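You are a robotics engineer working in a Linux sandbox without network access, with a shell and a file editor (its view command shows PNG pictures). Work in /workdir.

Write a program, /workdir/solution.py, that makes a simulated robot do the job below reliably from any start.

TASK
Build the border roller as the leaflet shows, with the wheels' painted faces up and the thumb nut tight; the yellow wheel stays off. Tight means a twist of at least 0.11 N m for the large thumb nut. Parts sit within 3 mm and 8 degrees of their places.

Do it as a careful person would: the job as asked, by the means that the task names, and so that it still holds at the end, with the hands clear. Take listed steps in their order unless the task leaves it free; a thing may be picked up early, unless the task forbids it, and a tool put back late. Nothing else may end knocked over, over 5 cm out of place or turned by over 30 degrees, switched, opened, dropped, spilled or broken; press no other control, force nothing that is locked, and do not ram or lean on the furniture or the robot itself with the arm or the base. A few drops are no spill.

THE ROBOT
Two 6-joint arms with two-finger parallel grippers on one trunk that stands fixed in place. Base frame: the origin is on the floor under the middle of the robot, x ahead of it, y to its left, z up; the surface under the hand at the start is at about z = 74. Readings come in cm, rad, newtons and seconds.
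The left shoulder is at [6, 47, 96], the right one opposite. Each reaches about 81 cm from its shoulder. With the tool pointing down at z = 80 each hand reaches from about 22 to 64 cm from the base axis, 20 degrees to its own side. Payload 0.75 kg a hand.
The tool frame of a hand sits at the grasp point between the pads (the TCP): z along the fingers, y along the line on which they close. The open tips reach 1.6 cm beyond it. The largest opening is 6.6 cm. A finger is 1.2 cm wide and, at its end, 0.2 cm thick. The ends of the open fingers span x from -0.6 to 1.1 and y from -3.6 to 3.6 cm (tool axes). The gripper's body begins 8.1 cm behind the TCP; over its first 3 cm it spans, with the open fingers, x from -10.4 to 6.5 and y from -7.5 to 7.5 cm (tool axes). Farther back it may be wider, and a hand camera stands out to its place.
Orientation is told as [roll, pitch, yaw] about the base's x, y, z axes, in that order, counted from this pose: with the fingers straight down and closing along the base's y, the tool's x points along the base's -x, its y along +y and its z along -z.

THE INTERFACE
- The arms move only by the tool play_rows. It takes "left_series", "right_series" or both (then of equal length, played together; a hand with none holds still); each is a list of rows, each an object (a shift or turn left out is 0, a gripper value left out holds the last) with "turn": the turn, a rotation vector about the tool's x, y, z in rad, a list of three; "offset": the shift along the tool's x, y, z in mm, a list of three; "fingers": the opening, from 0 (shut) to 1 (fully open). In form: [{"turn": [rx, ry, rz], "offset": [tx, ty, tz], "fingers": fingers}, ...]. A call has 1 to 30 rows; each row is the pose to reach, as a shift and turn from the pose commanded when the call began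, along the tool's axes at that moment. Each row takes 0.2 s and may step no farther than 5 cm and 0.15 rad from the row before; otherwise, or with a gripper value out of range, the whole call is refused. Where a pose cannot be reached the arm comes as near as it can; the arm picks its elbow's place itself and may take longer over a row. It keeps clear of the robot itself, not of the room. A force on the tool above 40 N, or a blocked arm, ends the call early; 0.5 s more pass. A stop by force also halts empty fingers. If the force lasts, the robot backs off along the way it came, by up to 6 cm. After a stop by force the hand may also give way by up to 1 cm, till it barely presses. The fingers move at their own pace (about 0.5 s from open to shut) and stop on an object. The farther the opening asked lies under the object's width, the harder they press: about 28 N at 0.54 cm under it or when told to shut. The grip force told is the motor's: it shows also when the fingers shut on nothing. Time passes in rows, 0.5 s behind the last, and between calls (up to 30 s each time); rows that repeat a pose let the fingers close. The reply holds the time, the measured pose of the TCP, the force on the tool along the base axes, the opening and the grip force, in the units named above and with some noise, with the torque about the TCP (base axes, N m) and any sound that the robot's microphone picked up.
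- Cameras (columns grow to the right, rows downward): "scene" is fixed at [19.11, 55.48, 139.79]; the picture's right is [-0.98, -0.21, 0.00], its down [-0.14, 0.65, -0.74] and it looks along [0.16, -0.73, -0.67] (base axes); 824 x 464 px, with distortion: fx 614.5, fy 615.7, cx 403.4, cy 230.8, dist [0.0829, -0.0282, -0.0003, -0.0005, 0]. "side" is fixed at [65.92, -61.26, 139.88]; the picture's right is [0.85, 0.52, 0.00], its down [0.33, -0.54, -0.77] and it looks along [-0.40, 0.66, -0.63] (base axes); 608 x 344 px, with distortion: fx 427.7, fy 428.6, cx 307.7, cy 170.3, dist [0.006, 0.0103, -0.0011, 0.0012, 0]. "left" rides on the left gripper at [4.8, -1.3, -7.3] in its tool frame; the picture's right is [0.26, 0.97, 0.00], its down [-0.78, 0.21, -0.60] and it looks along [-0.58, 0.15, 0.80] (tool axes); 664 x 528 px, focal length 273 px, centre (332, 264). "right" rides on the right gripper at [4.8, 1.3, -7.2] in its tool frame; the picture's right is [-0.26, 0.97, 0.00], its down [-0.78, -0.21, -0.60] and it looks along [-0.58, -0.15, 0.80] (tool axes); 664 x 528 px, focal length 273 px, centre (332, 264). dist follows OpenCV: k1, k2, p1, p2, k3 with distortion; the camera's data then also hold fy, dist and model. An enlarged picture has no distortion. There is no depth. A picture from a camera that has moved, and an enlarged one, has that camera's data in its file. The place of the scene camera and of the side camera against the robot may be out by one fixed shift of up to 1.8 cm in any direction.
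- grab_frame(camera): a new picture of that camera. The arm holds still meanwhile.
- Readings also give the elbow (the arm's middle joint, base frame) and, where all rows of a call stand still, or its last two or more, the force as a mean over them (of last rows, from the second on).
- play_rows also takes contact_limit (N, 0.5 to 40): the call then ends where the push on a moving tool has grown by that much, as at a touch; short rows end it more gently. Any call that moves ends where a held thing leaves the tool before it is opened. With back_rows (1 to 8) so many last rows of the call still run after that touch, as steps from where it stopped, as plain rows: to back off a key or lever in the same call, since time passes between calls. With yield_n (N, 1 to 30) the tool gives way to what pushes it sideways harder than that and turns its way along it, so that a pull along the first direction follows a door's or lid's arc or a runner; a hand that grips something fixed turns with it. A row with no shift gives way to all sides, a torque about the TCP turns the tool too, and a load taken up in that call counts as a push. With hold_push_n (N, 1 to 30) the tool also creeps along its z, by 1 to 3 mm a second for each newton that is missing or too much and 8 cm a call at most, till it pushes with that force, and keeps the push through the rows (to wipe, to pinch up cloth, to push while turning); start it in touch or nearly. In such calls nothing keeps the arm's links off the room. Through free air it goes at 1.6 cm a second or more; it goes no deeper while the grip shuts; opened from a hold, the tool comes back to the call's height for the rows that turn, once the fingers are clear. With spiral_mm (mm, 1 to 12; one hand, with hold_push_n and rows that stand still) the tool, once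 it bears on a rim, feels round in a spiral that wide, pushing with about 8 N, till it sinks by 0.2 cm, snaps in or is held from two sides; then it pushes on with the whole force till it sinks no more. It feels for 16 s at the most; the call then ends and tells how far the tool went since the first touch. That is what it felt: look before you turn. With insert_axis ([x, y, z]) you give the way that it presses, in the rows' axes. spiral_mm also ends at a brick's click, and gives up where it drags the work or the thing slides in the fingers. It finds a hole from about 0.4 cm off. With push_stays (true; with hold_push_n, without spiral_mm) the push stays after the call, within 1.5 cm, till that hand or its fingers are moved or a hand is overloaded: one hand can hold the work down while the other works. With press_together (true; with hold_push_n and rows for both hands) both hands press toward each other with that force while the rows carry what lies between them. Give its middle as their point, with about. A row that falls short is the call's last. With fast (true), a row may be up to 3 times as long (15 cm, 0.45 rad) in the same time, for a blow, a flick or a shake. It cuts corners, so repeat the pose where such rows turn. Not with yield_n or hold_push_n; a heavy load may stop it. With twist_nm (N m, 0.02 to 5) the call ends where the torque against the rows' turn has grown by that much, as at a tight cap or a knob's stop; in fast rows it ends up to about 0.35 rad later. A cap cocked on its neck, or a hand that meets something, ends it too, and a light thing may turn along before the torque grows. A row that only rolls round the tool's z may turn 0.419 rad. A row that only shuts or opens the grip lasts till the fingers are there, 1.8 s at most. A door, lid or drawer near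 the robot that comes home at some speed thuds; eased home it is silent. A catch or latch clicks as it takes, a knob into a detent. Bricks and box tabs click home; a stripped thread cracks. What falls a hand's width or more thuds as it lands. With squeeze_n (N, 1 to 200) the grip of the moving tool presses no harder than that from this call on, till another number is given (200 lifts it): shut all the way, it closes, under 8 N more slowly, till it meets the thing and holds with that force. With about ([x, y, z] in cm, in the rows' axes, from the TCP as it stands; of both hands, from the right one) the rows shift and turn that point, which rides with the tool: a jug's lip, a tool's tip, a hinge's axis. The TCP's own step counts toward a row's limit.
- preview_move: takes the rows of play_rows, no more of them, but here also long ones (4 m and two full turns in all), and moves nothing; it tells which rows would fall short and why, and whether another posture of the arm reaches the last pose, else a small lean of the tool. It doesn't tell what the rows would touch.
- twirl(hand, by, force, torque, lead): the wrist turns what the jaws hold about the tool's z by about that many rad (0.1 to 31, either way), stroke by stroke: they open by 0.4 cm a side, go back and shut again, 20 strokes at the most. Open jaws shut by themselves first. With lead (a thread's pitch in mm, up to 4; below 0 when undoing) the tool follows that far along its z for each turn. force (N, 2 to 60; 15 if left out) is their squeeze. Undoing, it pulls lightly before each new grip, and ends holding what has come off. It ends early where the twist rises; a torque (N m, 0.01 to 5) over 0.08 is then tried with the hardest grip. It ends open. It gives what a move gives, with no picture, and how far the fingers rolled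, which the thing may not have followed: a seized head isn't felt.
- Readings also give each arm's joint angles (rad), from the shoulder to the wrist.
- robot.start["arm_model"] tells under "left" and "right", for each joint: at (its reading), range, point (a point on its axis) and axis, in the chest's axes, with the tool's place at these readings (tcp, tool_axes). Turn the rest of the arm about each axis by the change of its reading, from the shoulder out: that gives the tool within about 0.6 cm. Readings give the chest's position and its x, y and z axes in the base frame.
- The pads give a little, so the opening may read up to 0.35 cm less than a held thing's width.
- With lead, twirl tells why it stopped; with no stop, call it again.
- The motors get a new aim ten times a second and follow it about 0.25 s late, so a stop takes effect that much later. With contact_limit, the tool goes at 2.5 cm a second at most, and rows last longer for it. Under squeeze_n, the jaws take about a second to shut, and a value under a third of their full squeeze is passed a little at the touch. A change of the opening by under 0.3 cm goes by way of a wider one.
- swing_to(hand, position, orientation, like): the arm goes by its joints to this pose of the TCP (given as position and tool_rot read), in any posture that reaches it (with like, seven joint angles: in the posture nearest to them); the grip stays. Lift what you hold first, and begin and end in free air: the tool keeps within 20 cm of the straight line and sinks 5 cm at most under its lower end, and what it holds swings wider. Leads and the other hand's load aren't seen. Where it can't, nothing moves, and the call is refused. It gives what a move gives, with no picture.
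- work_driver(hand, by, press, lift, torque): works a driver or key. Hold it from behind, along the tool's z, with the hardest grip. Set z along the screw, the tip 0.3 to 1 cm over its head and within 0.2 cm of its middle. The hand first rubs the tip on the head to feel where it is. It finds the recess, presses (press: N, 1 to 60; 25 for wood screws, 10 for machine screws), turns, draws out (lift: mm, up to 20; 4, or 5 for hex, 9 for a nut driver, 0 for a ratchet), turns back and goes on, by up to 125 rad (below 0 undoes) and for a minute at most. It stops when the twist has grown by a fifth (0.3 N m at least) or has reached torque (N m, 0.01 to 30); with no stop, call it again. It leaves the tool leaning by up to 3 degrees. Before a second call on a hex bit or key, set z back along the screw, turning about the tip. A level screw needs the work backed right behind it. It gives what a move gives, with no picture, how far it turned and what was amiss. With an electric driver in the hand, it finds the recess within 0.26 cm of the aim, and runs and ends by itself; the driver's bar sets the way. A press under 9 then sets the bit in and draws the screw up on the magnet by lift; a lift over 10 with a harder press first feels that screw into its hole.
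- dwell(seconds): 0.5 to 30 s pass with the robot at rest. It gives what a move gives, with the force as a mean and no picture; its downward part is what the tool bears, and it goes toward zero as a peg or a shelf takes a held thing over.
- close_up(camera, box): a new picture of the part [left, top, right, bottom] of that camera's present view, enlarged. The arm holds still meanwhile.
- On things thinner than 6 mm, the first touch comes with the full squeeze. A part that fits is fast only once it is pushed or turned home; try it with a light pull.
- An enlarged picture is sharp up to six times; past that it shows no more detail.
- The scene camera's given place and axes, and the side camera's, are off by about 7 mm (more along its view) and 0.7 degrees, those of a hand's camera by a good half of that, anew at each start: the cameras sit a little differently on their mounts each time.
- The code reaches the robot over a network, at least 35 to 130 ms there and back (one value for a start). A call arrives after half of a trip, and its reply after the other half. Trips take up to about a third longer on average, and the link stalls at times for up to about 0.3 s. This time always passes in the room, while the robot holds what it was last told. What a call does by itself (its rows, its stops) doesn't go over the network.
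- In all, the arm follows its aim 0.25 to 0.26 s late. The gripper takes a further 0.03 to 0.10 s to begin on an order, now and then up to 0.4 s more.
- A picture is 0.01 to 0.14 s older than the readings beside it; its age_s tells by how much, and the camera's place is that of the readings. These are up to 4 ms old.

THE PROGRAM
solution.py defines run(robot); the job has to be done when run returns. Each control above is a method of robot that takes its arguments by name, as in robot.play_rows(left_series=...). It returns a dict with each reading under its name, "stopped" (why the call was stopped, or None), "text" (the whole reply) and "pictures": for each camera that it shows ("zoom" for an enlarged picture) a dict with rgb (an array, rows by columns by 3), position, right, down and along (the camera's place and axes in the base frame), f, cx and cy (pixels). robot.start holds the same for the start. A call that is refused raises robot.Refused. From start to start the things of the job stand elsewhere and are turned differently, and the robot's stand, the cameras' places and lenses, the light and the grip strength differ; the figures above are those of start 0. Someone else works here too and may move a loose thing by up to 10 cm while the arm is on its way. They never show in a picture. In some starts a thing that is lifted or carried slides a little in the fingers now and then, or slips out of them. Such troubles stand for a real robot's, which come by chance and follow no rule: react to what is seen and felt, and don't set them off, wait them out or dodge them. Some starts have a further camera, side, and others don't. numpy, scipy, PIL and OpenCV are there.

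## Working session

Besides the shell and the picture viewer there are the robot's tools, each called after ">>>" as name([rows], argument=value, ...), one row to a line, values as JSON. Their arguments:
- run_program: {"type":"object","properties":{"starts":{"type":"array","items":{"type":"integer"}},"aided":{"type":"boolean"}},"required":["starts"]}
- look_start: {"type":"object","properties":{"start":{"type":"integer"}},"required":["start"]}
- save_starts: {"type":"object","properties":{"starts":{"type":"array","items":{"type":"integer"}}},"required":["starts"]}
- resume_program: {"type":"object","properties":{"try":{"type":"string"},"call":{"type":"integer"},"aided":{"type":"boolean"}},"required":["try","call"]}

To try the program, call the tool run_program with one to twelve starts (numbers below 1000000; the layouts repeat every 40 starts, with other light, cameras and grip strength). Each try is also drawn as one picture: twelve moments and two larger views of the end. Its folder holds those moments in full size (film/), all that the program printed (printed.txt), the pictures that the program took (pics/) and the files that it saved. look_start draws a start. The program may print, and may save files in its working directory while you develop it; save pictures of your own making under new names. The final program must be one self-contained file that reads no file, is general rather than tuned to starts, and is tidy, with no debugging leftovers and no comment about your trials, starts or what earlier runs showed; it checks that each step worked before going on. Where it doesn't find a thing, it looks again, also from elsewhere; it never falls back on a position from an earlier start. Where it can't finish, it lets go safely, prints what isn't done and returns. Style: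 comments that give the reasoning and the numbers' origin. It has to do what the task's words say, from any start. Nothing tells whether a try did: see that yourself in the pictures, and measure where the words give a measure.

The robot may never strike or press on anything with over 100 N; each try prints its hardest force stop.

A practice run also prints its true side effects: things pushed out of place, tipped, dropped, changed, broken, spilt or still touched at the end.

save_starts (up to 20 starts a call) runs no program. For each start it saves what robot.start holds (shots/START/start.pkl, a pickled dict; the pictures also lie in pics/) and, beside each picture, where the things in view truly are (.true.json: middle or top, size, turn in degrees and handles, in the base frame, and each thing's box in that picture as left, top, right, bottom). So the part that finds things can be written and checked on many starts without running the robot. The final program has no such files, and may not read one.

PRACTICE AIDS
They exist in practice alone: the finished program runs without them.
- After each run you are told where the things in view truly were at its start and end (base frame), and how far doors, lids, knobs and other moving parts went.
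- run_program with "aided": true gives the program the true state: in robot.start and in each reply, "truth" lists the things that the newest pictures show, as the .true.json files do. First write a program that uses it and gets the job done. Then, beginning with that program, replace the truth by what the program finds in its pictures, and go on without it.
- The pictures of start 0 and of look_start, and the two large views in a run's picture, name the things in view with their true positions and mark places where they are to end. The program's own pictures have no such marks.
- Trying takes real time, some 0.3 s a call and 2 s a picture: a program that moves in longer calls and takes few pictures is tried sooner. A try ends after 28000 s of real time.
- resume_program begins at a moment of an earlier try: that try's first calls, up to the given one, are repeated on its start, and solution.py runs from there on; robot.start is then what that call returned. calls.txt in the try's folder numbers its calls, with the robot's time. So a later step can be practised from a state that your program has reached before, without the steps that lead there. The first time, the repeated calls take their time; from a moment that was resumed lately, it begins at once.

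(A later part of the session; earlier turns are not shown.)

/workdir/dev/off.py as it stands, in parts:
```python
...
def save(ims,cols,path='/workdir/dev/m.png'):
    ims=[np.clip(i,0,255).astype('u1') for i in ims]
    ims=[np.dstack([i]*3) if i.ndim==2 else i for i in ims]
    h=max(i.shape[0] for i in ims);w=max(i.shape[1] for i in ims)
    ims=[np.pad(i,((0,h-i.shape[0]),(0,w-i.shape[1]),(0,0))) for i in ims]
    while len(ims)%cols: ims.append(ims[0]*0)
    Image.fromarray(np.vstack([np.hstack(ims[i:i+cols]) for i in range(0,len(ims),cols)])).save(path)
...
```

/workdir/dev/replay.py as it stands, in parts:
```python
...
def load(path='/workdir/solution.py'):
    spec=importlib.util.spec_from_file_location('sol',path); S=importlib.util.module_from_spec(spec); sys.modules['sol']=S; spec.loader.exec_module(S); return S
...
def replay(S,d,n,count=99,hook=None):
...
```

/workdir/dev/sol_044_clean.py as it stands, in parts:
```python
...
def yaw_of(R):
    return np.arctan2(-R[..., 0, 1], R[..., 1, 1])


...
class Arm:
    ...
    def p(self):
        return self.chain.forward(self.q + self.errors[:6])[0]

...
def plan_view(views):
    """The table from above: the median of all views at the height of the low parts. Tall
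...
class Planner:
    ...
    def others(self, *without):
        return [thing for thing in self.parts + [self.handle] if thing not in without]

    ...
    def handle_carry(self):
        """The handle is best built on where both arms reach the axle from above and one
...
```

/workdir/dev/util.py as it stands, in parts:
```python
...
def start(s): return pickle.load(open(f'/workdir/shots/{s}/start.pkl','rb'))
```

```bash
cd /workdir; cat src/c_find.py; cat dev/replay.py dev/t43.py
```

```text
# ---------------------------------------------------------------- finding the things

# The table is searched on this grid, which spans what the two arms reach.
CELL = 0.2
GRID = np.stack(np.meshgrid(np.arange(12, 72, CELL), np.arange(-42, 42, CELL), [TABLE], indexing="ij"), -1)[:, :, 0]

# The handle's half width along its length, from the axle.
HANDLE_LENGTH = 17.8
HANDLE_OUTLINE = [(2.2, 0.95), (4.5, 0.95), (11, 1.45), (16.4, 1.35), (17.4, 1.0), (HANDLE_LENGTH, 0)]

Sighting = namedtuple("Sighting", "thing view pixel")


class Thing:
    """A thing on the table. p is the middle of its top, for the handle the axle's tip. `way` is
    the heading along the handle, or that of the proper top face of a part on its edge. A part
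    that has slipped from the fingers may lie "flipped", "on edge" or "askew"."""

    def __init__(self, kind, p, way=0.0, lie="upright"):
        self.kind, self.way, self.lie = kind, way, lie
        self.shape = FLIPPED[kind] if lie == "flipped" else SHAPES[kind]
        if lie == "on edge":
            self.shape = Shape(self.shape.radius, 2 * self.shape.radius, [], self.shape.radius - 0.8, 0.45)
        elif lie == "askew":
            self.shape = self.shape._replace(rims=[])
        self.p = at(p, self.shape.height)

    @property
    def end(self):
        """The other end of its middle line, which for a round part is a point."""
        return self.p + (HANDLE_LENGTH - GRIP.radius if self.kind == "handle" else 1e-6) * heading(self.way)


def band(image, inner, outer):
    """The mean of a grid image over a ring round each cell."""
    steps = np.arange(-int(outer / CELL), int(outer / CELL) + 1) * CELL
    distance = np.hypot(*np.meshgrid(steps, steps))
    kernel = ((distance >= inner) & (distance <= outer)).astype(np.float32)
    return cv2.filter2D(image.astype(np.float32), -1, kernel / kernel.sum())


def peaks(score, least):
    """The grid points of a score's peaks, the best first."""
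    cells = np.argwhere((score == ndimage.maximum_filter(score, 11)) & (score > least))
    found = []
    for cell in sorted(map(tuple, cells), key=lambda cell: -score[cell]):
        if all(flat_distance(GRID[cell], other) > 2 for other in found):
            found.append(GRID[cell])
    return found


def learn_camera(arm, views):
    """The mat fills most of the table, so its colour is the median of what is not dark.
    What is dark from every pose is the arm's own fingers."""
    colours = np.vstack([view.sample(GRID[100:215:3, 125:295:3], view.raw).reshape(-1, 3) for view in views])
    light = colours.mean(1)
    arm.mat_colour = np.median(colours[light > 0.5 * np.percentile(light, 80)], axis=0)
    lightest = np.max([view.raw.mean(2) for view in views], axis=0) / arm.mat_colour.mean()
    arm.clear = cv2.erode((lightest > 0.55).astype(np.float32), np.ones((9, 9)))


def find_wheels(views, kinds):
    """Sightings of the wheels. An uncalibrated arm sees a thing up to 6 cm off its place,
    but there is one wheel of each colour, so the colour tells which sightings go together."""
    seen = {kind: [] for kind in kinds}
    for view in views:
        top = view.sample(GRID + WHEEL.height * UP)
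        for kind in kinds:
            painted = hue_distance(top, PAINTS[kind]) < 0.4
            for point in peaks(band(painted, 1.3, 2.1) - band(painted, 0, 0.9), 0.6)[:3]:
                centre, _, match = view.fit(WHEEL, point + WHEEL.height * UP, 0.4)
                if match > 0.5 and view.kind_at(WHEEL, centre) == kind:
                    seen[kind].append((view, centre))
    sightings = []
    for kind, found in seen.items():
        groups = [[(view, b) for view, b in found if flat_distance(a, b) < 7] for _, a in found]
        group = max(groups, key=len, default=[])
        if group:
            wheel = Thing(kind, np.median([centre for _, centre in group], axis=0))
            sightings += [Sighting(wheel, view, view.project(centre)) for view, centre in group]
    return sightings


def calibrate(arms, sightings):
    """Finds each arm's errors and the things' places together, so that the sightings of a
    thing from all poses of both arms agree. Returns the sightings that do."""
    things = list(dict.fromkeys(s.thing for s in sightings))
    # What the task tells of the errors: 2 to 6 degrees in all, and a camera some
    # millimetres and under a degree off its mount. The places are hardly held at all.
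    spread = np.r_[np.radians([2, 1.5, 1.5, 3, 2, 3]), [0.5] * 3, np.radians([0.4] * 3)]
    spread = np.r_[spread, spread, [20] * 2 * len(things)]
    expected = np.concatenate([np.zeros(24)] + [thing.p[:2] for thing in things])

    def misses(x):
        """In units of 0.3 pixels of the whole picture, the scatter of a fit."""
        errors = dict(zip(arms, x[:24].reshape(2, 12)))
        points = {thing: np.r_[xy, thing.p[2]] for thing, xy in zip(things, x[24:].reshape(-1, 2))}
        poses = {view: view.arm.camera_pose(view.q, errors[view.arm]) for view in {s.view for s in sightings}}
        return np.array([(s.view.project(points[s.thing], poses[s.view]) - s.pixel)
                         * s.view.arm.picture["f"] / s.view.f / 0.3 for s in sightings])

    def residuals(x, softness):
        miss = misses(x)
        miss /= (1 + (miss ** 2).sum(1, keepdims=True) / softness ** 2) ** 0.25
        return np.r_[miss.ravel(), (x - expected) / spread]

    x = np.r_[arms[0].errors, arms[1].errors, expected[24:]]
    for softness, cut in ((10, 30), (3, 6), (3, 6)):
        x = least_squares(residuals, x, args=(softness,), x_scale="jac", max_nfev=15).x
        sightings = [s for s, miss in zip(sightings, misses(x)) if np.linalg.norm(miss) < cut]
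        if len(sightings) < 10:
            raise Trouble("the parts are not seen well enough to calibrate the arms")
    for arm, errors in zip(arms, x[:24].reshape(2, 12)):
        arm.errors = errors
    for thing, xy in zip(things, x[24:].reshape(-1, 2)):
        thing.p = at(xy, thing.shape.height)
    calibrate.rms = misses(x).std() * .3 #DEV
    return sightings


def plan_view(views):
    """The table from above: the median of all views at the height of the low parts. Tall
    things and prints on the slanting leaflet lie elsewhere in each view, and fade."""
    level = GRID + 0.7 * UP
    stack = np.array([view.sample(level) for view in views])
    shown = np.array([view.sample(level, view.arm.clear) > 0.99 for view in views])
    stack[~shown] = np.inf
    middle = (shown.sum(0) // 2)[None, :, :, None]
    return np.nan_to_num(np.take_along_axis(np.sort(stack, axis=0), middle, 0)[0], posinf=0)


def is_ground(colour):
    """Grey mat or the wooden table beside it."""
    return ((hue_distance(colour, GREY) < 0.17) | (hue_distance(colour, WOOD) < 0.17)) & (colour.mean(-1) > 0.45)


def showing(views, point, radius):
    """The views that have the ground round that point clear of the fingers, and not too aslant."""
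    around = point + radius * heading(np.arange(6.0))[None]
    return [view for view in views if view.sample(around, view.arm.clear).min() > 0.99
            and flat_distance(view.c, point) < 1.5 * (view.c[2] - TABLE)]


def ground_of(plan):
    """The plan view without what is smaller than about 3 cm."""
    return cv2.medianBlur(np.clip(150 * plan, 1, 255).astype(np.uint8), 25) / 150


def stands_out(kind, colour, ground, darkness=0.75):
    """Where a part may be: a spacer is darker than the ground, the nut yellower, a wheel painted."""
    share = colour / ground
    if kind == "spacer":
        return (share.mean(-1) < darkness) & (hue_distance(colour, BROWN) > 0.12)
    return share[..., 2] < 0.75 * share[..., 1] if kind == "nut" else hue_distance(colour, PAINTS[kind]) < 0.4


def find_small_parts(views, plan):
    """Sightings of spacers and nut: spots whose rims fit in most views that show them."""
    sightings = []
    for kind in ("spacer", "nut"):
        shape, spot = SHAPES[kind], stands_out(kind, plan, ground_of(plan))
        for point in peaks(band(spot, 0, shape.radius) - band(spot, 1.8, 2.4), 0.45)[:20]:
            near = showing(views, point, 1.5)
            fits = [(view, *view.fit(shape, at(point, shape.height), 0.8)) for view in near]
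            fits = [(view, centre) for view, centre, _, match in fits
                    if match > 0.55 and view.kind_at(shape, centre) == kind
                    and is_ground(view.colour(at(centre, 0.7), 2.0))]
            if fits and len(fits) >= len(near) / 2:
                thing = Thing(kind, np.median([centre for _, centre in fits], axis=0))
                sightings += [Sighting(thing, view, view.project(centre)) for view, centre in fits]
    return sightings


def find_leads(views, plan, kind):
    """Points where many views show a spot of the part's size and colour, whichever way it lies."""
    radius, level, ground = SHAPES[kind].radius, GRID + UP, ground_of(plan)
    shown = np.array([view.sample(level, view.arm.clear) > 0.99 for view in views])
    spots = np.array([stands_out(kind, view.sample(level), ground, 0.6) for view in views])
    votes = (spots & shown).sum(0) / np.maximum(shown.sum(0), 3)
    return peaks(band(votes, 0, radius + 0.3) - 2 * band(votes, radius + 1.2, radius + 2), 0.15 / radius)


def find_lying(view, kind, point):
    """The part, however it lies, in a view from above that point. None if it isn't there."""
    for lie in ("upright", "flipped") if kind in FLIPPED else ("upright",):
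        part = Thing(kind, point, lie=lie)
        part.p = view.locate(part, 2.0)
        if part.p is not None:
            return part

    # On its edge, it shows as a rectangle of its diameter by its thickness.
    shape = SHAPES[kind]
    steps = np.arange(-1, 1, 0.01) * (shape.radius + 2.5)
    plane = at(point, shape.radius) + np.stack(np.meshgrid(steps, steps, [0]), -1)[:, :, 0]
    patch = view.sample(plane)
    for darkness in (0.47, 0.53, 0.6):    # between a spacer's glint and its shadow
        spot = stands_out(kind, patch, np.median(patch, axis=(0, 1)), darkness)
        blobs, count = ndimage.label(ndimage.binary_closing(ndimage.binary_opening(spot, iterations=2), iterations=4))
        for number in range(1, count + 1):
            points = plane[blobs == number][:, :2].astype(np.float32)
            middle, sides, degrees = cv2.minAreaRect(points)
            if max(sides) > 1: say("  blob", darkness, np.array(middle) - point[:2], np.round(sides, 2), round(degrees)) #DEV
            if (abs(max(sides) / shape.radius - 2) < 0.3 and min(sides) > 0.6 * shape.height
                    and flat_distance(middle, point) < shape.radius + 0.7):
                way = np.radians(degrees + 90 * (sides[0] > sides[1]))
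                # The nut's bulk lies towards its top. A wheel's top is not told from here.
                way += np.pi * (heading(way)[:2] @ (points.mean(0) - middle) < 0)
                return Thing(kind, middle, way, "on edge" if min(sides) < shape.height + 0.5 else "askew")
    return None


def find_handle(views, plan):
    """The handle's outline, tried at all headings: brown inside, ground outside. The head
    counts by being anything but ground, since wheels may cover it."""
    brown = ((hue_distance(plan, BROWN) < 0.19) & (plan.mean(2) < 0.75)).astype(np.float32)
    ground = is_ground(plan) * (1 - brown)
    head = band(1 - ground, 1.2, 1.9)
    steps = np.arange(-100, 101) * CELL
    x, y = np.meshgrid(steps, steps, indexing="ij")
    scores = {}
    for way in np.radians(np.arange(-180, 180, 3)):
        along, across = x * np.cos(way) + y * np.sin(way), np.abs(y * np.cos(way) - x * np.sin(way))
        outside = np.where(along < HANDLE_LENGTH, across - np.interp(along, *zip(*HANDLE_OUTLINE)),
                           np.hypot(along - HANDLE_LENGTH, across))
        inner, outer = (along > 2.8) & (outside < 0), (along > 2.8) & (outside > 0.2) & (outside < 1.2)
        score = (cv2.filter2D(brown, -1, inner / inner.sum(), borderType=cv2.BORDER_CONSTANT)
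                 * cv2.filter2D(ground, -1, outer / outer.sum(), borderType=cv2.BORDER_CONSTANT) * (1 + head) / 2)
        cell = np.unravel_index(score.argmax(), score.shape)
        scores[Thing("handle", GRID[cell], way)] = score[cell]

    def support(handle):
        """The outline fits nearly as well end for end, but the head's rim does not."""
        top = at(handle.p, HEAD.height)
        matches = sorted(view.fit(HEAD, top, 1.5)[2] for view in showing(views, top, 2.5))
        find_handle.all.append((round(float(scores[handle]), 2), np.round(matches, 2))) #DEV
        return scores[handle] + np.mean(matches[-3:] or [0])

    find_handle.all = [] #DEV
    best = max(scores, key=scores.get)
    find_handle.score = scores[best] #DEV
    turned = max((handle for handle in scores if np.cos(handle.way - best.way) < 0), key=scores.get)
    return max(best, turned, key=support) if scores[best] > 0.45 else None
"""Rebuilds the surveys of a clean run from its saved pictures."""
import sys,json,glob,re,pickle,importlib.util
import numpy as np
from PIL import Image
def load(path='/workdir/solution.py'):
    spec=importlib.util.spec_from_file_location('sol',path); S=importlib.util.module_from_spec(spec); sys.modules['sol']=S; spec.loader.exec_module(S); return S
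num=lambda p:int(re.search(r'/(\d+)_[a-z]+\.png',p).group(1))
class Robot:
    def __init__(s,n):
        s.start=pickle.load(open(f'/workdir/shots/{n}/start.pkl','rb'))
def view_of(S,arm,p):
    j=json.load(open(p[:-4]+'.json')); j['rgb']=np.array(Image.open(p).convert('RGB'))
    cR=S.Rotation.from_matrix(np.array([j['right'],j['down'],j['along']]).T).as_matrix()
    R=cR@arm.mount_R.T; t=np.array(j['position'])-R@arm.mount_p
    keep=arm.errors; arm.errors=np.zeros(12); arm.q=arm.joints_for(t,R); arm.errors=keep
    return S.View(j,arm)
def surveys(d):
    ps=[p for p in sorted(glob.glob(f'/workdir/runs/{d}/pics/*.png'),key=num) if num(p)>0]
    out=[];cur=[]
    for p in ps:
        if p.endswith('zoom.png'): cur=[]
        else:
            cur.append(p)
            if len(cur)==16: out.append(cur); cur=[]
    return out
def replay(S,d,n,count=99,hook=None):
    job=S.Job(Robot(n))
    for k,ps in enumerate(surveys(d)[:count]):
        it=iter(ps); views=[]
        def look(arm):
            v=view_of(S,arm,next(it)); views.append(v); return v
        for arm in job.arms: arm.look=(lambda a=arm: look(a))
        job.go_over=lambda *a,**k:None
        if hook: hook(job,k)
        job.survey()
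        for v,p in zip(views,ps): v.raw=np.array(Image.open(p).convert('RGB')); v.update(); v.name=p
        yield job,views
import sys; sys.path.insert(0,'dev')
from replay import *
S=load()
for job,views in replay(S,'041_start273',273,2):
    print([(t.kind,np.round(t.p[:2],1).tolist()) for t in job.parts], job.room.leaflet, [np.round(l[:2],1).tolist() for l in job.leads])
    plan=S.plan_view(views); pt=np.array([62.6,-8.4,74])
    spot=S.stands_out('spacer',plan,S.ground_of(plan)); sc=S.band(spot,0,1)-S.band(spot,1.8,2.4)
    near=np.linalg.norm(S.GRID-pt,axis=-1)<2; print('score',sc[near].max())
    for v in S.showing(views,pt,1.5):
        c,_,m=v.fit(S.SPACER,S.at(pt,.8),1.2); print('  ',v.name[-14:],np.round(v.c,0),np.round(c,1),round(m,2),v.kind_at(S.SPACER,c),S.is_ground(v.colour(S.at(c,.7),2.0)))
    Image.fromarray(np.clip(plan*150,0,255).astype(np.uint8)[::-1,::-1]).resize((840,600)).save('dev/two.png')
```

```bash
cd /workdir; cat src/a_base.py src/b_see.py
```

```text
"""Builds the border roller: spacer, blue, spacer, green, spacer, red wheel, thumb nut.

Both hand cameras survey the table, which also calibrates the arms. The handle is moved to
where both hands can work on it, and each part is picked, measured in the fingers, threaded on
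and checked from above. Then one hand holds the handle while the other screws the nut tight.
After any step that fails, the table is surveyed afresh; a part that has tumbled is turned back.

Lengths are in cm and angles in rad, in the base frame, unless a comment says otherwise.
"""
from collections import Counter, namedtuple
from contextlib import contextmanager

import cv2
import numpy as np
from scipy import ndimage
from scipy.optimize import least_squares
from scipy.spatial.transform import Rotation

TABLE = 74.0
UP = np.array([0.0, 0.0, 1.0])
TOOL_DOWN = np.diag([-1.0, 1.0, -1.0])   # the tool's axes at roll = pitch = yaw = 0
JOINTS = [0, 1, 3, 4, 5, 6]              # the third joint reading is a dummy
OPENING = 6.6
FINGER_TIP = 1.6                         # how far the tips reach beyond the TCP
WRIST = 20.0                             # how far the wrist lies behind it
PAD_MIDDLE = 0.3                         # the hand cameras show the tips to span tool x = -0.2 to 0.85
import pickle, time, traceback #DEV
np.set_printoptions(precision=2, suppress=True, linewidth=200) #DEV
LOG = []; VIEWS = []; FITS = [] #DEV
def say(*a): print(f"[{LOG[-1][5] if LOG else 0:.0f}]", *a, file=open("dev.txt", "a"), flush=True) #DEV


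class Trouble(Exception):
    """The job cannot go on."""


class Setback(Exception):
    """A step did not work; the things have to be looked at afresh."""


def rot(vector):
    return Rotation.from_rotvec(vector).as_matrix()


def rot_vector(matrix):
    return Rotation.from_matrix(matrix).as_rotvec()


def wrap(angle):
    return (angle + np.pi) % (2 * np.pi) - np.pi


def heading(angle):
    return np.stack([np.cos(angle), np.sin(angle), np.zeros_like(angle)], -1)


def at(xy, height):
    """The point, or points, at that height above the table."""
    xy = np.asarray(xy, float)[..., :2]
    return np.concatenate([xy, np.full_like(xy[..., :1], TABLE + height)], -1)


def flat_distance(a, b):
    return float(np.hypot(a[0] - b[0], a[1] - b[1]))


def line_distance(p, a, b):
    """From p to the line between a and b, seen from above."""
    offset, line = (p - a)[..., :2], (b - a)[..., :2]
    share = np.clip((offset * line).sum(-1) / (line ** 2).sum(-1), 0, 1)
    return np.linalg.norm(offset - share[..., None] * line, axis=-1)


def attitude(yaw, lean=0.0):
    """Tool axes with the jaws closing level, the hand camera facing the heading `yaw`,
    and the fingers leaning towards that heading."""
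    yaw, lean = np.broadcast_arrays(yaw, lean)
    along = np.sin(lean)[..., None] * heading(yaw) - np.cos(lean)[..., None] * UP
    across = heading(yaw + np.pi / 2)
    return np.stack([np.cross(across, along), across, along], -1)


def yaw_of(R):
    return np.arctan2(-R[..., 0, 1], R[..., 1, 1])


# ---------------------------------------------------------------- the arms

class Chain:
    """One arm's kinematics, from robot.start["arm_model"]."""

    def __init__(self, start, side):
        model = start["arm_model"][side]
        chest_axes = np.array(start["chest axes"], float).T
        chest = np.array(start["chest position"], float)
        self.home = np.array(model["at"])[JOINTS]
        self.limits = np.array(model["range"])[JOINTS]
        self.points = np.array(model["point"])[JOINTS] @ chest_axes.T + chest
        self.axes = np.array(model["axis"])[JOINTS] @ chest_axes.T
        self.axes /= np.linalg.norm(self.axes, axis=1)[:, None]
        self.tcp = chest_axes @ np.array(model["tcp"]) + chest
        self.tool = Rotation.from_matrix(chest_axes @ np.array(model["tool_axes"]).T).as_matrix()

    def _links(self, q):
        turns = rot(self.axes * (q - self.home)[:, None])
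        R, t, points, axes = np.eye(3), np.zeros(3), [], []
        for point, axis, turn in zip(self.points, self.axes, turns):
            points.append(R @ point + t)
            axes.append(R @ axis)
            t = t + R @ (point - turn @ point)
            R = R @ turn
        return R @ self.tcp + t, R @ self.tool, np.array(points), np.array(axes)

    def forward(self, q):
        return self._links(q)[:2]

    def inverse(self, p, R, q):
        """Joint angles near q for the pose, and the error left (turns count with the lever
        from wrist to TCP)."""
        for _ in range(60):
            now_p, now_R, points, axes = self._links(q)
            error = np.r_[p - now_p, WRIST * rot_vector(R @ now_R.T)]
            if np.linalg.norm(error) < 1e-4:
                break
            jac = np.vstack([np.cross(axes, now_p - points).T, WRIST * axes.T])
            step = np.linalg.solve(jac.T @ jac + 0.05 * np.eye(6), jac.T @ error)
            q = np.clip(q + step * min(1, 0.3 / np.abs(step).max()), *self.limits.T)
        return q, np.linalg.norm(error)


class Arm:
    """An arm with its hand camera. p and R are the tool's true pose: the readings, put
    right by `errors` (six joint offsets, the camera's shift and its turn on the mount)."""

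    # Command minus reading of each joint after it has moved in its minus and in its plus
    # direction. Friction makes the two differ; gravity shifts both at shoulder and elbow.
    LAG = np.array([[-0.003, -0.048, -0.02, -0.002, -0.003, -0.002], [0.003, -0.008, 0.0, 0.002, 0.003, 0.002]])

    def __init__(self, robot, side):
        self.robot, self.side = robot, side
        self.sign = 1 if side == "left" else -1
        self.chain = Chain(robot.start, side)
        self.shoulder = self.chain.points[1]
        self.errors = np.zeros(12)
        self.lag = self.LAG.copy()
        self._take(robot.start)
        self.command = self.q + self.LAG.mean(0)
        self.anchored = False  # whether `command` is known for sure
        self.picture = robot.start["pictures"][side]
        p, R = self.chain.forward(self.q)
        axes = np.array([self.picture[name] for name in ("right", "down", "along")], float).T
        self.mount_p = R.T @ (self.picture["position"] - p)
        self.mount_R = Rotation.from_matrix(R.T @ axes).as_matrix()
        self.mat_colour = np.ones(3)
        self.clear = None      # where in its picture the open fingers leave the view free

    def _take(self, reply):
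        """The pose is read finer than the joints are, so the joints are found from it."""
        self.reply = reply
        p = np.array(reply[self.side + "_position"], float)
        R = Rotation.from_euler("xyz", reply[self.side + "_tool_rot"]).as_matrix() @ TOOL_DOWN
        self.q = self.chain.inverse(p, R, np.array(reply[self.side + "_joint angles"])[JOINTS])[0]
        self.width = reply[self.side + "_grip_width"]

    @property
    def p(self):
        return self.chain.forward(self.q + self.errors[:6])[0]

    @property
    def R(self):
        return self.chain.forward(self.q + self.errors[:6])[1]

    @property
    def twist(self):
        """The torque against a clockwise turn of the upright tool, in N m."""
        return self.reply[self.side + "_moment"][2]

    def camera_pose(self, q, errors=None):
        errors = self.errors if errors is None else errors
        p, R = self.chain.forward(q + errors[:6])
        return p + R @ (self.mount_p + errors[6:9]), R @ self.mount_R @ rot(errors[9:])

    def outward(self, p):
        """The heading from the shoulder to p."""
        return np.arctan2(p[..., 1] - self.shoulder[1], p[..., 0] - self.shoulder[0])

    def roll(self, p, R):
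        """About how far the wrist is rolled in that pose."""
        return wrap(yaw_of(R) - self.outward(p - WRIST * R[..., 2]))

    def joints_for(self, p, R):
        """Joint readings at which the tool truly has this pose, elbow up."""
        seed = np.array([-self.sign * self.outward(p - WRIST * R[:, 2]), 0.5, 1.2, 0, 1.3, self.sign * self.roll(p, R)])
        q, error = self.chain.inverse(p, R, np.clip(seed, *self.chain.limits.T))
        if error > 0.05:
            raise Setback(f"the {self.side} arm cannot reach {np.round(p, 1)}")
        return q - self.errors[:6]

    def row(self, q):
        """The row that commands these joint angles."""
        (p, R), (base_p, base_R) = self.chain.forward(q), self.chain.forward(self.command)
        return {"offset": (10 * base_R.T @ (p - base_p)).tolist(), "turn": rot_vector(base_R.T @ R).tolist()}

    def reaches(self, p, R):
        """Whether the robot would let the tool go straight down to that pose."""
        rows = [self.row(self.joints_for(p, R) + self.lag[1])]
        return "fall short" not in self.robot.preview_move(**{self.side + "_series": rows})["text"]

    def anchor(self):
        """Rows count from the commanded pose, which is not told: command a known one.
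        For free air only."""
        self.command = self.q + self.LAG.mean(0)
        p, R = self.chain.forward(self.command)
        rpy = Rotation.from_matrix(R @ TOOL_DOWN).as_euler("xyz")
        self._take(self.robot.swing_to(hand=self.side, position=p.tolist(), orientation=rpy.tolist(),
                                       like=self.reply[self.side + "_joint angles"]))
        self.anchored = True

    def play(self, path, opening=None, **options):
        """Commands the joint vectors in `path`, with rows put in between to stay well under
        the limits of 5 cm and 0.15 rad a row."""
        poses, before = [], self.command
        for q in path:
            (p, R), (last_p, last_R) = self.chain.forward(q), self.chain.forward(before)
            count = int(max(np.linalg.norm(p - last_p) / 4, np.linalg.norm(rot_vector(R @ last_R.T)) / 0.135)) + 1
            poses += [before + (q - before) * (step + 1) / count for step in range(count)]
            before = q
        fingers = {} if opening is None else {"fingers": float(min(1, opening / OPENING))}
        for first in range(0, len(poses), 25):
            part = poses[first:first + 25]
            rows = [{**self.row(q), **fingers} for q in part]
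            q0 = self.q #DEV
            self._take(self.robot.play_rows(**{self.side + "_series": rows}, **options))
            self.command = part[-1]
            LOG.append((self.side, q0, self.q, self.command, len(rows), self.reply["clock"], self.reply[self.side + "_ft_force"], self.width)) #DEV
            if self.reply["stopped"] or "out of reach" in self.reply["text"]:
                say("STOPPED", self.reply["stopped"], self.p, self.width, self.reply[self.side + "_ft_force"], [l for l in self.reply["text"].split("\n") if "out of reach" in l]) #DEV
                self.command, self.anchored = self.q, False
                raise Setback(f"the {self.side} arm did not arrive ({self.reply['stopped'] or 'out of reach'})")

    def follow(self, goals, opening=None, learn=True):
        """Takes the joints through `goals`. Each is commanded ahead by its lag for the way
        it goes, and in free air that lag is learnt anew from where the joint comes to rest."""
        path, before, lag, way = [], self.q, self.command - self.q, np.zeros(6)
        for goal in goals:
            way = np.where(np.abs(goal - before) > 3e-4, np.sign(goal - before), way)
            lag = np.where(way > 0, self.lag[1], np.where(way < 0, self.lag[0], lag))
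            path.append(goal + lag)
            before = goal
        self.play(path + path[-1:], opening)
        if learn and self.anchored:
            seen = np.clip(self.command - self.q, self.LAG[0] - 0.02, self.LAG[1] + 0.02)
            if np.abs(self.command - self.q - seen).max() > 0.02: say("FAR OFF", self.command - self.q) #DEV
            self.lag += 0.7 * (seen - self.lag) * np.array([way < 0, way > 0])

    def move(self, p, R=None, pace=2.5, opening=None, learn=True):
        """The TCP goes to p along a straight line, at `pace` cm a row."""
        from_p, from_R = self.p, self.R
        turn = np.zeros(3) if R is None else rot_vector(R @ from_R.T)
        count = int(max(np.linalg.norm(p - from_p) / pace, np.linalg.norm(turn) / 0.1)) + 1
        q, goals = self.q + self.errors[:6], []
        for share in np.arange(1, count + 1) / count:
            q = self.chain.inverse(from_p + share * (p - from_p), rot(share * turn) @ from_R, q)[0]
            goals.append(q - self.errors[:6])
        self.follow(goals, opening, learn)
        if self.verbose: say("     move to", p - TABLE * UP, "err mm", 10 * (self.p - p), "deg", 57.3 * rot_vector(self.R @ (rot(turn) @ from_R).T), "F", self.reply[self.side + "_ft_force"], "w", self.width) #DEV
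    verbose = False #DEV

    def settle(self, p, R):
        """Friction scatters the end of a move by up to 0.5 cm. Repeats it, ever less fussily."""
        for tolerance in np.linspace(0.14, 0.35, 8):
            if np.linalg.norm(self.p - p) < tolerance:
                break
            self.move(p, R)

    def travel(self, p, R, opening=None):
        """A long move through free air, straight in joint space but never below its ends."""
        goal = self.joints_for(p, R)
        count = int(max(np.linalg.norm(p - self.p) / 3, np.abs(goal - self.q).max() / 0.11)) + 1
        goals = []
        for share in np.arange(1, count + 1) / count:
            q = self.q + share * (goal - self.q) + self.errors[:6]
            via_p, via_R = self.chain.forward(q)
            via_p[2] = max(via_p[2], self.p[2] + share * (p[2] - self.p[2]))
            goals.append(self.chain.inverse(via_p, via_R, q)[0] - self.errors[:6])
        self.follow(goals, opening)
        if self.verbose: say("     travel to", p - TABLE * UP, "err mm", 10 * (self.p - p), "deg", 57.3 * rot_vector(self.R @ R.T), "w", self.width) #DEV

    def jaws(self, opening, **options):
        self.play([self.command] * 3, opening, **options)

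    def relax(self):
        """Commands the middle of each joint's friction band. The arm stays where it is,
        but no longer tends to creep on in the direction it came."""
        self.play([self.q + self.lag.mean(0)] * 2)

    def roll_to(self, angle, pace, **options):
        """Turns the last joint alone, to that angle clockwise from its middle as seen along
        the fingers. Returns whether it got there without being stopped."""
        turn = angle + self.sign * self.command[5]
        count = int(abs(turn) / pace) + 1
        rows = [{"turn": [0.0, 0.0, float(turn * step / count)]} for step in [*range(1, count + 1), count]]
        before = self.q
        self._take(self.robot.play_rows(**{self.side + "_series": rows}, **options))
        q0 = before; r = self.reply; say(f"   roll t={r['clock']} q7 {-self.sign * q0[5]:.3f}->{-self.sign * self.q[5]:.3f} of {angle:.3f} M", r[self.side + "_moment"], "F", r[self.side + "_ft_force"], "w", self.width, r[self.side + "_grasp_force"], (r["stopped"] or "")[:70], [l for l in r["text"].split("\n") if "sound" in l or "heard" in l]) #DEV
        if self.reply["stopped"]:
            self.command, self.anchored = np.r_[before[:5], self.q[5]], False
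            return False
        self.command = np.r_[self.command[:5], -self.sign * angle]
        return True

    def look(self, centre=None, radius=3.0):
        """A picture of the hand camera, enlarged to a ball round `centre` if that is given."""
        if centre is None:
            return View(self.robot.grab_frame(camera=self.side)["pictures"][self.side], self)
        c, R = self.camera_pose(self.q)
        x, y, z = (centre - c) @ R
        pic = self.picture
        rows, columns = pic["rgb"].shape[:2]
        z = max(z, 1.0)
        u, v = pic["cx"] + pic["f"] * x / z, pic["cy"] + pic["f"] * y / z
        # Off its axis the wide lens stretches a ball by 1 / cos of the angle.
        half = min(pic["f"] * radius * np.linalg.norm([x, y, z]) / z ** 2, rows / 2)
        u, v = np.clip(u, half, columns - half), np.clip(v, half, rows - half)
        box = [int(u - half), int(v - half), int(u + half), int(v + half)]
        return View(self.robot.close_up(camera=self.side, box=box)["pictures"]["zoom"], self)


# ---------------------------------------------------------------- seeing

# A round thing is known by its rims: radius, depth under the top face, and the arc that shows.
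# An arc is a range of the cosine between the rim's outward normal and the way to the camera.
# The sizes were measured in enlarged pictures. It is gripped with the fingertips `tips` above
# what it stands on, and the pads' middle line meeting its axis `bite` above them.
Shape = namedtuple("Shape", "radius height rims tips bite", defaults=[0.3, 0.6])
ALL, NEAR, FAR = (-1, 1), (0.4, 1), (-1, -0.4)
WHEEL = Shape(2.6, 1.6, [(0.435, 0, ALL), (1.1, 0, ALL), (2.2, 0, ALL)])
SPACER = Shape(1.0, 0.8, [(0.44, 0, ALL), (0.96, 0, FAR), (0.98, 0.8, NEAR), (0.44, 0.7, (-1, -0.8))], 0.15, 0.35)
NUT = Shape(1.25, 1.4, [(0.34, 0, ALL), (1.15, 0, ALL)])
HEAD = Shape(1.9, 1.8, [(1.88, 0.2, ALL)])
AXLE = Shape(0.4, 10.3, [(0.2, 0, ALL), (0.3, 0.1, (-1, 0.3))], 6.0)    # gripped on its plain shank
GRIP = Shape(1.4, 1.8, [])                                     # the handle's far end
STACKED_WHEEL = WHEEL._replace(rims=WHEEL.rims[1:])            # the axle hides the hole
STACKED_SPACER = SPACER._replace(rims=[(0.98, 0, ALL)])
PIERCED_SPACER = SPACER._replace(rims=[(0.44, 0, (-0.2, 1)), *SPACER.rims[1:3]])    # the axle hides its far side
FLIPPED_WHEEL = WHEEL._replace(rims=[(0.43, 0.1, ALL), (2.29, 0, ALL)])
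FLIPPED_NUT = Shape(1.25, 1.4, [(0.33, 0, ALL), (1.17, 0.45, ALL)], 0.15, 0.35)
COLLAR = NUT._replace(rims=[(0.7, 0, ALL)])                    # on the nut's underside

# Hues as (log red/green, log blue/green) against the grey mat, measured likewise.
PAINTS = {"blue": (-0.34, 0.52), "green": (-0.43, -0.64), "red": (0.9, -0.14), "yellow": (0.13, -1.0)}
GREY, HUB, BRASS = (0, 0), (0.17, -0.29), (0.2, -0.85)
BROWN, WOOD, BOARD = (0.29, -0.13), (0.2, -0.33), (0.3, -0.55)    # handle, bare table, drying board

SHAPES = {"spacer": SPACER, "nut": NUT, "handle": AXLE, **dict.fromkeys(PAINTS, WHEEL)}
STACKED = {"spacer": STACKED_SPACER, "nut": NUT, **dict.fromkeys(PAINTS, STACKED_WHEEL)}
FLIPPED = {"nut": FLIPPED_NUT, **dict.fromkeys(PAINTS, FLIPPED_WHEEL)}    # a spacer may lie either way


def hue_distance(colour, wanted):
    hue = np.log(colour[..., ::2] + 0.02) - np.log(colour[..., 1:2] + 0.02)
    return np.linalg.norm(hue - wanted, axis=-1)


def edge_field(image, blur):
    """Each pixel's edge as (cos, sin) of twice its normal's angle, so that light-to-dark and
    dark-to-light count alike. The length nears 1 where a colour steps by far more than 10 %."""
    smooth = np.log(cv2.GaussianBlur(image, (0, 0), blur) + 0.08)
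    down, right = np.gradient(smooth * 2.5 * blur, axis=(0, 1))
    size = np.sqrt((right ** 2 + down ** 2).sum(2)) + 1e-6
    field = np.dstack([(right ** 2 - down ** 2).sum(2), 2 * (right * down).sum(2)])
    return (field / (size * (size + 0.1))[..., None]).astype(np.float32)


class View:
    """A picture of a hand camera, taken at the arm's last reading. Colours count against
    the mat's, which takes out each camera's cast and brightness."""

    def __init__(self, picture, arm):
        self.arm, self.q, self.raw = arm, arm.q, picture["rgb"]
        self.f, self.middle = picture["f"], np.array([picture["cx"], picture["cy"]])
        self.update()
        VIEWS.append((arm.side, self.c, self.R, self.f, self.middle, arm.mat_colour, arm.p, arm.R)); self.number = len(VIEWS) - 1 #DEV

    def update(self):
        self.c, self.R = self.arm.camera_pose(self.q)
        rgb = (self.raw / self.arm.mat_colour).astype(np.float32)
        # An overexposed channel is taken to be as bright as the brightest.
        self.rgb = np.where(self.raw >= 248, rgb.max(2, keepdims=True), rgb)

    def project(self, points, pose=None):
        c, R = pose or (self.c, self.R)
        local = (points - c) @ R
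        return self.middle + self.f * local[..., :2] / np.maximum(local[..., 2:], 1e-3)

    def sample(self, points, image=None, corner=0):
        """The colours at a 2-d array of points; black outside the picture."""
        pixels = (self.project(points) - corner).astype(np.float32)
        return cv2.remap(self.rgb if image is None else image, pixels, None, cv2.INTER_LINEAR)

    def colour(self, centre, radius):
        """The median colour on a level circle."""
        turns = np.linspace(0, 2 * np.pi, 48, endpoint=False)
        return np.median(self.sample(centre + radius * heading(turns)[None])[0], axis=0)

    def kind_at(self, shape, centre):
        """What the colours on the top face make of a thing whose rims fit there."""
        face = self.colour(centre, 0.5 if shape is FLIPPED_NUT else 0.75)    # between hole and rim
        if shape is SPACER:
            return "spacer" if hue_distance(face, GREY) < 0.25 else None
        if shape in (NUT, FLIPPED_NUT):
            # Seen from straight above the brass glints: it outshines the mat, or is overexposed.
            glints = face[1] > min(1.15, 240 / self.arm.mat_colour[1])
            return "nut" if glints or hue_distance(face, BRASS) < 0.55 else None
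        # The wooden hub tells a wheel from the leaflet's prints, whose hubs are olive.
        paint = self.colour(centre, 2.39 if shape is FLIPPED_WHEEL else 1.65)
        kind = min(PAINTS, key=lambda name: hue_distance(paint, PAINTS[name]))
        return kind if hue_distance(face, HUB) < 0.35 and hue_distance(paint, PAINTS[kind]) < 0.5 else None

    def locate(self, part, reach):
        """In an enlarged picture: the middle of the part's top face, or None if no part of
        its kind lies that way up within `reach` of its place."""
        centre, _, match = self.fit(part.shape, part.p, reach)
        say("  find", part.kind, 10 * (centre - part.p)[:2], round(match, 2), self.kind_at(part.shape, centre), part.kind == "nut" and f"collar {self.fit(COLLAR, centre, 0.05)[2]:.2f}") #DEV
        if part.kind == "nut" and (self.fit(COLLAR, centre, 0.05)[2] > 0.4) != (part.lie == "flipped"):
            return None
        return centre if match > 0.4 and self.kind_at(part.shape, centre) == part.kind else None

    def fit(self, shape, centre, reach, rise=0.0, tilt=0.0, axis=UP):
        """Lays the shape's rims on the picture's edges, within `reach` to the side of `centre`
        (the middle of the top face), `rise` along the axis and `tilt` of the axis.
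        Returns the centre, the axis and the match, 0 to 1."""
        FITS.append((self.number, tuple(shape), centre, reach, rise, tilt, axis, traceback.extract_stack()[-2].name)) #DEV
        toward = self.c - centre
        side = np.cross(axis, toward + 1e-3)
        side /= np.linalg.norm(side)
        frame = np.array([np.cross(side, axis), side, axis])
        # Rising along the line of sight leaves the thing's place in the picture alone.
        shifts = np.array([frame[0], side, toward / (toward @ axis)])
        ring = heading(np.linspace(0, 2 * np.pi, 40, endpoint=False))
        arcs = [(r, depth, ring[(ring[:, 0] >= lo) & (ring[:, 0] <= hi)]) for r, depth, (lo, hi) in shape.rims]
        points = np.vstack([r * arc - depth * UP for r, depth, arc in arcs])
        tangents = np.vstack([np.cross(UP, arc) for _, _, arc in arcs]) @ frame
        run = self.project(centre + points @ frame + 0.01 * tangents) - self.project(centre + points @ frame)
        angle = 2 * np.arctan2(run[:, 0], -run[:, 1])
        normals = np.stack([np.cos(angle), np.sin(angle)], -1)

        bounds = self.project(centre + (1.5 * reach + 1.3 * shape.radius + rise) * ring @ frame)
        corner = np.clip(bounds.min(0) - 8, 0, None).astype(int)
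        end = np.clip(bounds.max(0) + 8, 0, 1e4).astype(int)
        crop = self.rgb[corner[1]:end[1], corner[0]:end[0]]
        if min(crop.shape[:2]) < 10:
            return centre, axis, 0.0
        scale = self.f / np.linalg.norm(toward)

        def match(poses, field):
            turned = (points + np.cross(poses[:, None, 3:], points)) @ frame
            edges = self.sample(centre + poses[:, None, :3] @ shifts + turned, field, corner)
            return (edges * normals).sum(2).mean(1)

        # Cross-entropy search: draw poses, keep the best, draw again from their spread.
        random = np.random.default_rng(0)
        limit = np.array([reach, reach, rise, tilt, tilt, 0])
        size = max(rim[0] for rim in shape.rims)
        coarse = max(0.03 * size + 0.012 * reach, 0.8 / scale)
        fine = max(0.012, 0 if rise else 0.02 * size, 0.8 / scale)    # the distance may be 2 % out
        field = edge_field(crop, coarse * scale)
        draws = int(min(8000, (300 + 4 * (reach / coarse) ** 2) * (1 + 8 * rise)))
        poses = random.uniform(-1, 1, (draws, 6)) * limit * [1, 1, 0.8, 0.3, 0.3, 0]
        poses = poses[np.argsort(-match(poses, field))[:1]]
        spread = np.diag(np.minimum(limit, [1.5 * coarse, 1.5 * coarse, 0.2, 0.08, 0.08, 0]) ** 2)
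        for step in range(16 if rise else 8):
            if step == 5:
                field = edge_field(crop, fine * scale)
            poses = np.clip(random.multivariate_normal(poses.mean(0), spread, 300 if rise else 100), -limit, limit)
            scores = match(poses, field)
            poses = poses[np.argsort(-scores)[:len(poses) // 10]]
            spread = 0.2 * spread + 1.6 * np.cov(poses.T)
        best = poses.mean(0)
        return centre + best[:3] @ shifts, rot(best[3:] @ frame) @ axis, float(scores.max())

    def fit_level(self, shape, centre, reach):
        """The centre and match of a level face within 0.6 cm of that height. A thing's outline
        passes for the rim of a nearer one, so three ranges of height compete."""
        toward = (self.c - centre) / (self.c - centre)[2]
        fits = [self.fit(shape, centre + lift * toward, reach, 0.25) for lift in (-0.35, 0, 0.35)]
        return max(fits, key=lambda fit: fit[2])[::2]
```

```bash
cd /workdir; cat > dev/t45.py <<'EOF'
import sys; sys.path.insert(0,'dev')
from replay import *
S=load()
ims=[]
for k,(job,views) in enumerate(replay(S,'044_start320',320,3)):
    print([(t.kind,np.round(t.p[:2],1).tolist()) for t in job.others()], np.degrees(job.handle.way), {k:round(float(v),1) for k,v in list(vars(job.room).items())[2:]})
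    plan=S.plan_view(views)
    ims.append(np.clip(plan*150,0,255).astype(np.uint8)[::-1,::-1])
    c=job.handle_carry()
    if c: print('carry',round(c.cost,1),c.arm.side,'pick yaw',np.degrees(S.yaw_of(c.pick_R)).round(),'lean',np.degrees(np.arcsin(-c.pick_R[2,0])).round(),'put yaw',np.degrees(S.yaw_of(c.put_R)).round(),c.spot)
Image.fromarray(np.hstack(ims)).resize((1680,400)).save('dev/two.png')
EOF
python3 dev/t45.py
```

```text
[('blue', [47.2, 7.4]), ('green', [31.0, -19.2]), ('red', [36.2, 10.8]), ('yellow', [46.5, -11.6]), ('spacer', [46.0, -4.5]), ('spacer', [28.6, -25.4]), ('spacer', [40.8, -27.5]), ('nut', [21.1, 6.9]), ('handle', [37.8, -2.4])] -156.0 {'leaflet': 51.2, 'board': -30.5, 'left': 22.4, 'near': 19.2}
carry 47.9 right pick yaw 135.0 lean 0.0 put yaw 15.0 [26.  -4.  84.3]
[('blue', [47.2, 7.4]), ('green', [31.0, -19.2]), ('red', [36.2, 10.7]), ('yellow', [46.5, -11.6]), ('spacer', [28.6, -25.4]), ('spacer', [40.8, -27.5]), ('spacer', [45.9, -4.5]), ('nut', [21.1, 6.9]), ('handle', [15.0, 5.0])] -33.0 {'leaflet': 51.2, 'board': -30.5, 'left': 22.4, 'near': 19.2}
carry 2801.7 left pick yaw -0.0 lean 15.0 put yaw -45.0 [3.40000000e+01 5.96855898e-13 8.43000000e+01]
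[('blue', [47.2, 7.4]), ('green', [31.0, -19.2]), ('red', [36.2, 10.8]), ('yellow', [46.5, -11.6]), ('spacer', [28.6, -25.4]), ('spacer', [40.8, -27.5]), ('spacer', [45.9, -4.5]), ('nut', [21.1, 6.9]), ('handle', [15.4, 4.8])] -33.0 {'leaflet': 51.2, 'board': -30.5, 'left': 22.4, 'near': 19.2}
carry 2729.9 right pick yaw -0.0 lean -0.0 put yaw -15.0 [28.  -4.  84.3]
```

View /workdir/dev/two.png

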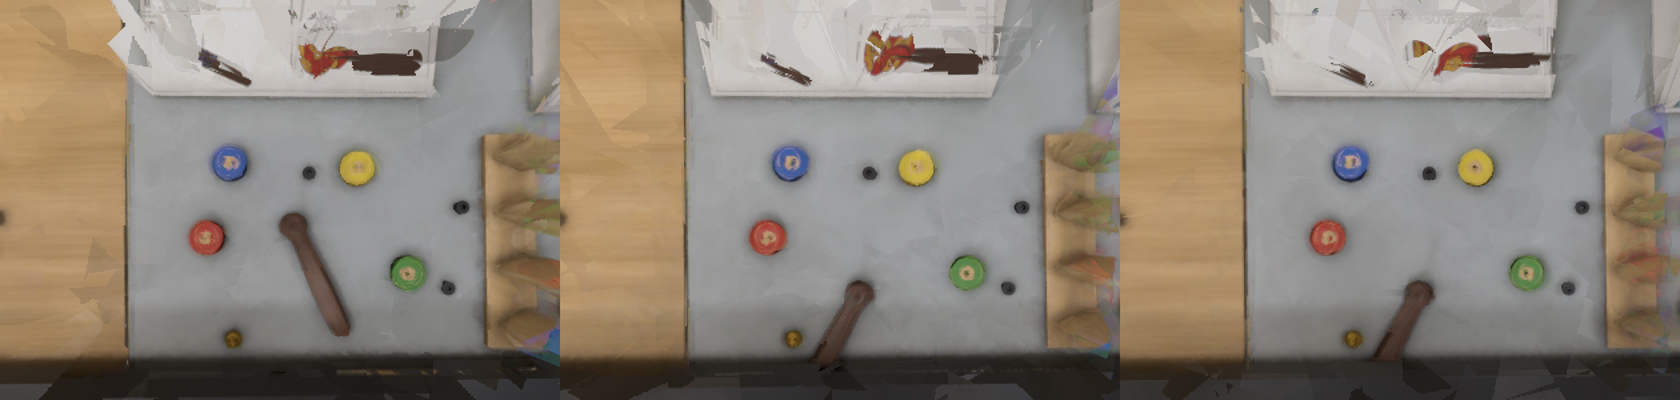

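```bash
cd /workdir; cat > solution.py <<'EOF'
import numpy as np
def run(robot):
    print(robot.start["text"][:900])
    for cam in ("scene","side","right"):
        try: robot.grab_frame(camera=cam)
        except Exception as e: print(cam,e)
    robot.close_up(camera="scene", box=[280,170,520,370])
    try: robot.close_up(camera="side", box=[150,60,400,260])
    except Exception as e: print(e)
EOF
```

```text
(no output)
```

>>> resume_program(try="044_start320", call=48)

```text
start 320: the program ran to its end; ended at 83 s after 5 calls; force stops 0; side effects: roller handle is still touched; picture: runs/046_start320/film.png
truly, at the start (base frame, cm): roller handle middle [30.0, -5.8, 79.1], turned -156.0 degrees; black spacer middle [45.2, -4.9, 74.4], turned -81.0 degrees; blue wave wheel middle [46.7, 6.9, 74.8], turned -94.0 degrees; black spacer middle [39.8, -27.9, 74.4], turned 20.0 degrees; green tree wheel middle [30.0, -19.4, 74.8], turned 174.0 degrees; black spacer middle [27.6, -25.6, 74.4], turned 26.0 degrees; red hill wheel middle [35.7, 10.4, 74.8], turned -150.0 degrees; large thumb nut middle [20.5, 6.7, 74.7], turned 47.0 degrees; model hut middle [38.8, 42.8, 75.3], turned 180.0 degrees; blue globe segment middle [22.4, -35.3, 79.9], turned -90.0 degrees; leaflet middle [66.4, -2.6, 87.3], turned -91.0 degrees; yellow road wheel middle [45.7, -12.0, 74.8], turned -129.0 degrees; red globe segment middle [30.6, -35.3, 79.9], turned -90.0 degrees; lighthouse tower middle [40.8, 48.4, 76.2], turned -175.0 degrees; green globe segment middle [38.8, -35.3, 79.9], turned -90.0 degrees; drying board middle [34.7, -35.0, 74.9], turned -90.0 degrees
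truly, at the end (base frame, cm): roller handle middle [30.0, -5.9, 82.9], turned -155.0 degrees; black spacer middle [45.2, -4.9, 74.4], turned -81.0 degrees; blue wave wheel middle [46.7, 6.9, 74.8], turned -94.0 degrees; black spacer middle [39.8, -27.9, 74.4], turned 20.0 degrees; green tree wheel middle [30.0, -19.4, 74.8], turned 174.0 degrees; black spacer middle [27.6, -25.6, 74.4], turned 26.0 degrees; red hill wheel middle [35.7, 10.4, 74.8], turned -150.0 degrees; large thumb nut middle [20.5, 6.7, 74.7], turned 47.0 degrees; yellow road wheel middle [45.7, -12.0, 74.8], turned -129.0 degrees; leaflet middle [66.4, -2.6, 87.3], turned -91.0 degrees; green globe segment middle [38.8, -35.3, 79.9], turned -90.0 degrees; drying board middle [34.7, -35.0, 74.9], turned -90.0 degrees; red globe segment middle [30.6, -35.3, 79.9], turned -90.0 degrees; purple globe segment middle [47.0, -35.3, 79.9], turned -90.0 degrees; model hut middle [38.8, 42.8, 75.3], turned 180.0 degrees; blue globe segment middle [22.4, -35.3, 79.9], turned -90.0 degrees
clock: 82.8
left_position: [26.84, 30.08, 106.99]
left_tool_rot: [0.0, -0.028, -0.679]
left_ft_force: [0.7, -0.9, -0.6]
left_moment: [0.01, 0.02, -0.01]
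left_grip_width: 6.58
left_grasp_force: 0.1
left_joint angles: [0.681, -0.318, 0.0, 1.869, 0.0, 1.562, 0.002]
left_elbow: [3.39, 49.13, 126.33]
right_position: [37.3, -3.21, 85.11]
right_tool_rot: [0.077, -0.009, 2.422]
right_ft_force: [2.5, 2.5, -7.7]
right_moment: [0.24, -0.18, 0.04]
right_grip_width: 0.72
right_grasp_force: 22.5
right_joint angles: [0.944, 0.827, 0.0, 0.976, 0.016, 1.414, -1.482]
right_elbow: [21.06, -25.93, 111.98]
right joints allow a turn about the tool's z of: [4.538, -1.571]
chest position: [-0.0, 0.01, 96.0]
chest axes: [[1.0, 0.0, 0.0], [0.0, 1.0, 0.0], [0.0, 0.0, 1.0]]
```

>>> resume_program(try="044_start320", call=49)

```text
start 320: the program ran to its end; ended at 88 s after 5 calls; force stops 0; side effects: roller handle is still touched; picture: runs/047_start320/film.png
truly, at the start (base frame, cm): roller handle middle [30.0, -5.8, 79.1], turned -156.0 degrees; black spacer middle [45.2, -4.9, 74.4], turned -81.0 degrees; blue wave wheel middle [46.7, 6.9, 74.8], turned -94.0 degrees; black spacer middle [39.8, -27.9, 74.4], turned 20.0 degrees; green tree wheel middle [30.0, -19.4, 74.8], turned 174.0 degrees; black spacer middle [27.6, -25.6, 74.4], turned 26.0 degrees; red hill wheel middle [35.7, 10.4, 74.8], turned -150.0 degrees; large thumb nut middle [20.5, 6.7, 74.7], turned 47.0 degrees; model hut middle [38.8, 42.8, 75.3], turned 180.0 degrees; blue globe segment middle [22.4, -35.3, 79.9], turned -90.0 degrees; leaflet middle [66.4, -2.6, 87.3], turned -91.0 degrees; yellow road wheel middle [45.7, -12.0, 74.8], turned -129.0 degrees; red globe segment middle [30.6, -35.3, 79.9], turned -90.0 degrees; lighthouse tower middle [40.8, 48.4, 76.2], turned -175.0 degrees; green globe segment middle [38.8,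 -35.3, 79.9], turned -90.0 degrees; drying board middle [34.7, -35.0, 74.9], turned -90.0 degrees
truly, at the end (base frame, cm): roller handle middle [20.7, -0.2, 82.1], turned 153.0 degrees; black spacer middle [45.2, -4.9, 74.4], turned -81.0 degrees; blue wave wheel middle [46.7, 6.9, 74.8], turned -94.0 degrees; black spacer middle [39.8, -27.9, 74.4], turned 20.0 degrees; green tree wheel middle [30.0, -19.4, 74.8], turned 174.0 degrees; black spacer middle [27.6, -25.6, 74.4], turned 26.0 degrees; red hill wheel middle [35.7, 10.4, 74.8], turned -150.0 degrees; large thumb nut middle [20.5, 6.7, 74.7], turned 47.0 degrees; yellow road wheel middle [45.7, -12.0, 74.8], turned -129.0 degrees; blue globe segment middle [22.4, -35.3, 79.9], turned -90.0 degrees; red globe segment middle [30.6, -35.3, 79.9], turned -90.0 degrees; drying board middle [34.7, -35.0, 74.9], turned -90.0 degrees; green globe segment middle [38.8, -35.3, 79.9], turned -90.0 degrees; model hut middle [38.8, 42.8, 75.3], turned 180.0 degrees; lighthouse tower middle [40.8, 48.4, 76.2], turned -175.0 degrees; purple globe segment middle [47.0, -35.3, 79.9], turned -90.0 degrees
clock: 88.0
left_position: [26.83, 30.08, 107.01]
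left_tool_rot: [0.0, -0.03, -0.679]
left_ft_force: [0.6, -0.8, -0.6]
left_moment: [0.01, 0.02, -0.01]
left_grip_width: 6.58
left_grasp_force: 0.1
left_joint angles: [0.681, -0.318, 0.0, 1.868, 0.0, 1.562, 0.002]
left_elbow: [3.39, 49.13, 126.33]
right_position: [26.35, -5.0, 86.57]
right_tool_rot: [-0.032, 0.045, 0.321]
right_ft_force: [7.5, 13.0, -4.3]
right_moment: [-0.14, 0.08, 0.04]
right_grip_width: 0.37
right_grasp_force: 22.5
right_joint angles: [1.115, 0.534, 0.0, 1.459, 0.01, 1.204, 0.789]
right_elbow: [14.76, -28.83, 118.88]
right joints allow a turn about the tool's z of: [2.269, -3.84]
chest position: [-0.0, 0.01, 96.0]
chest axes: [[1.0, 0.0, 0.0], [0.0, 1.0, 0.0], [0.0, 0.0, 1.0]]
```

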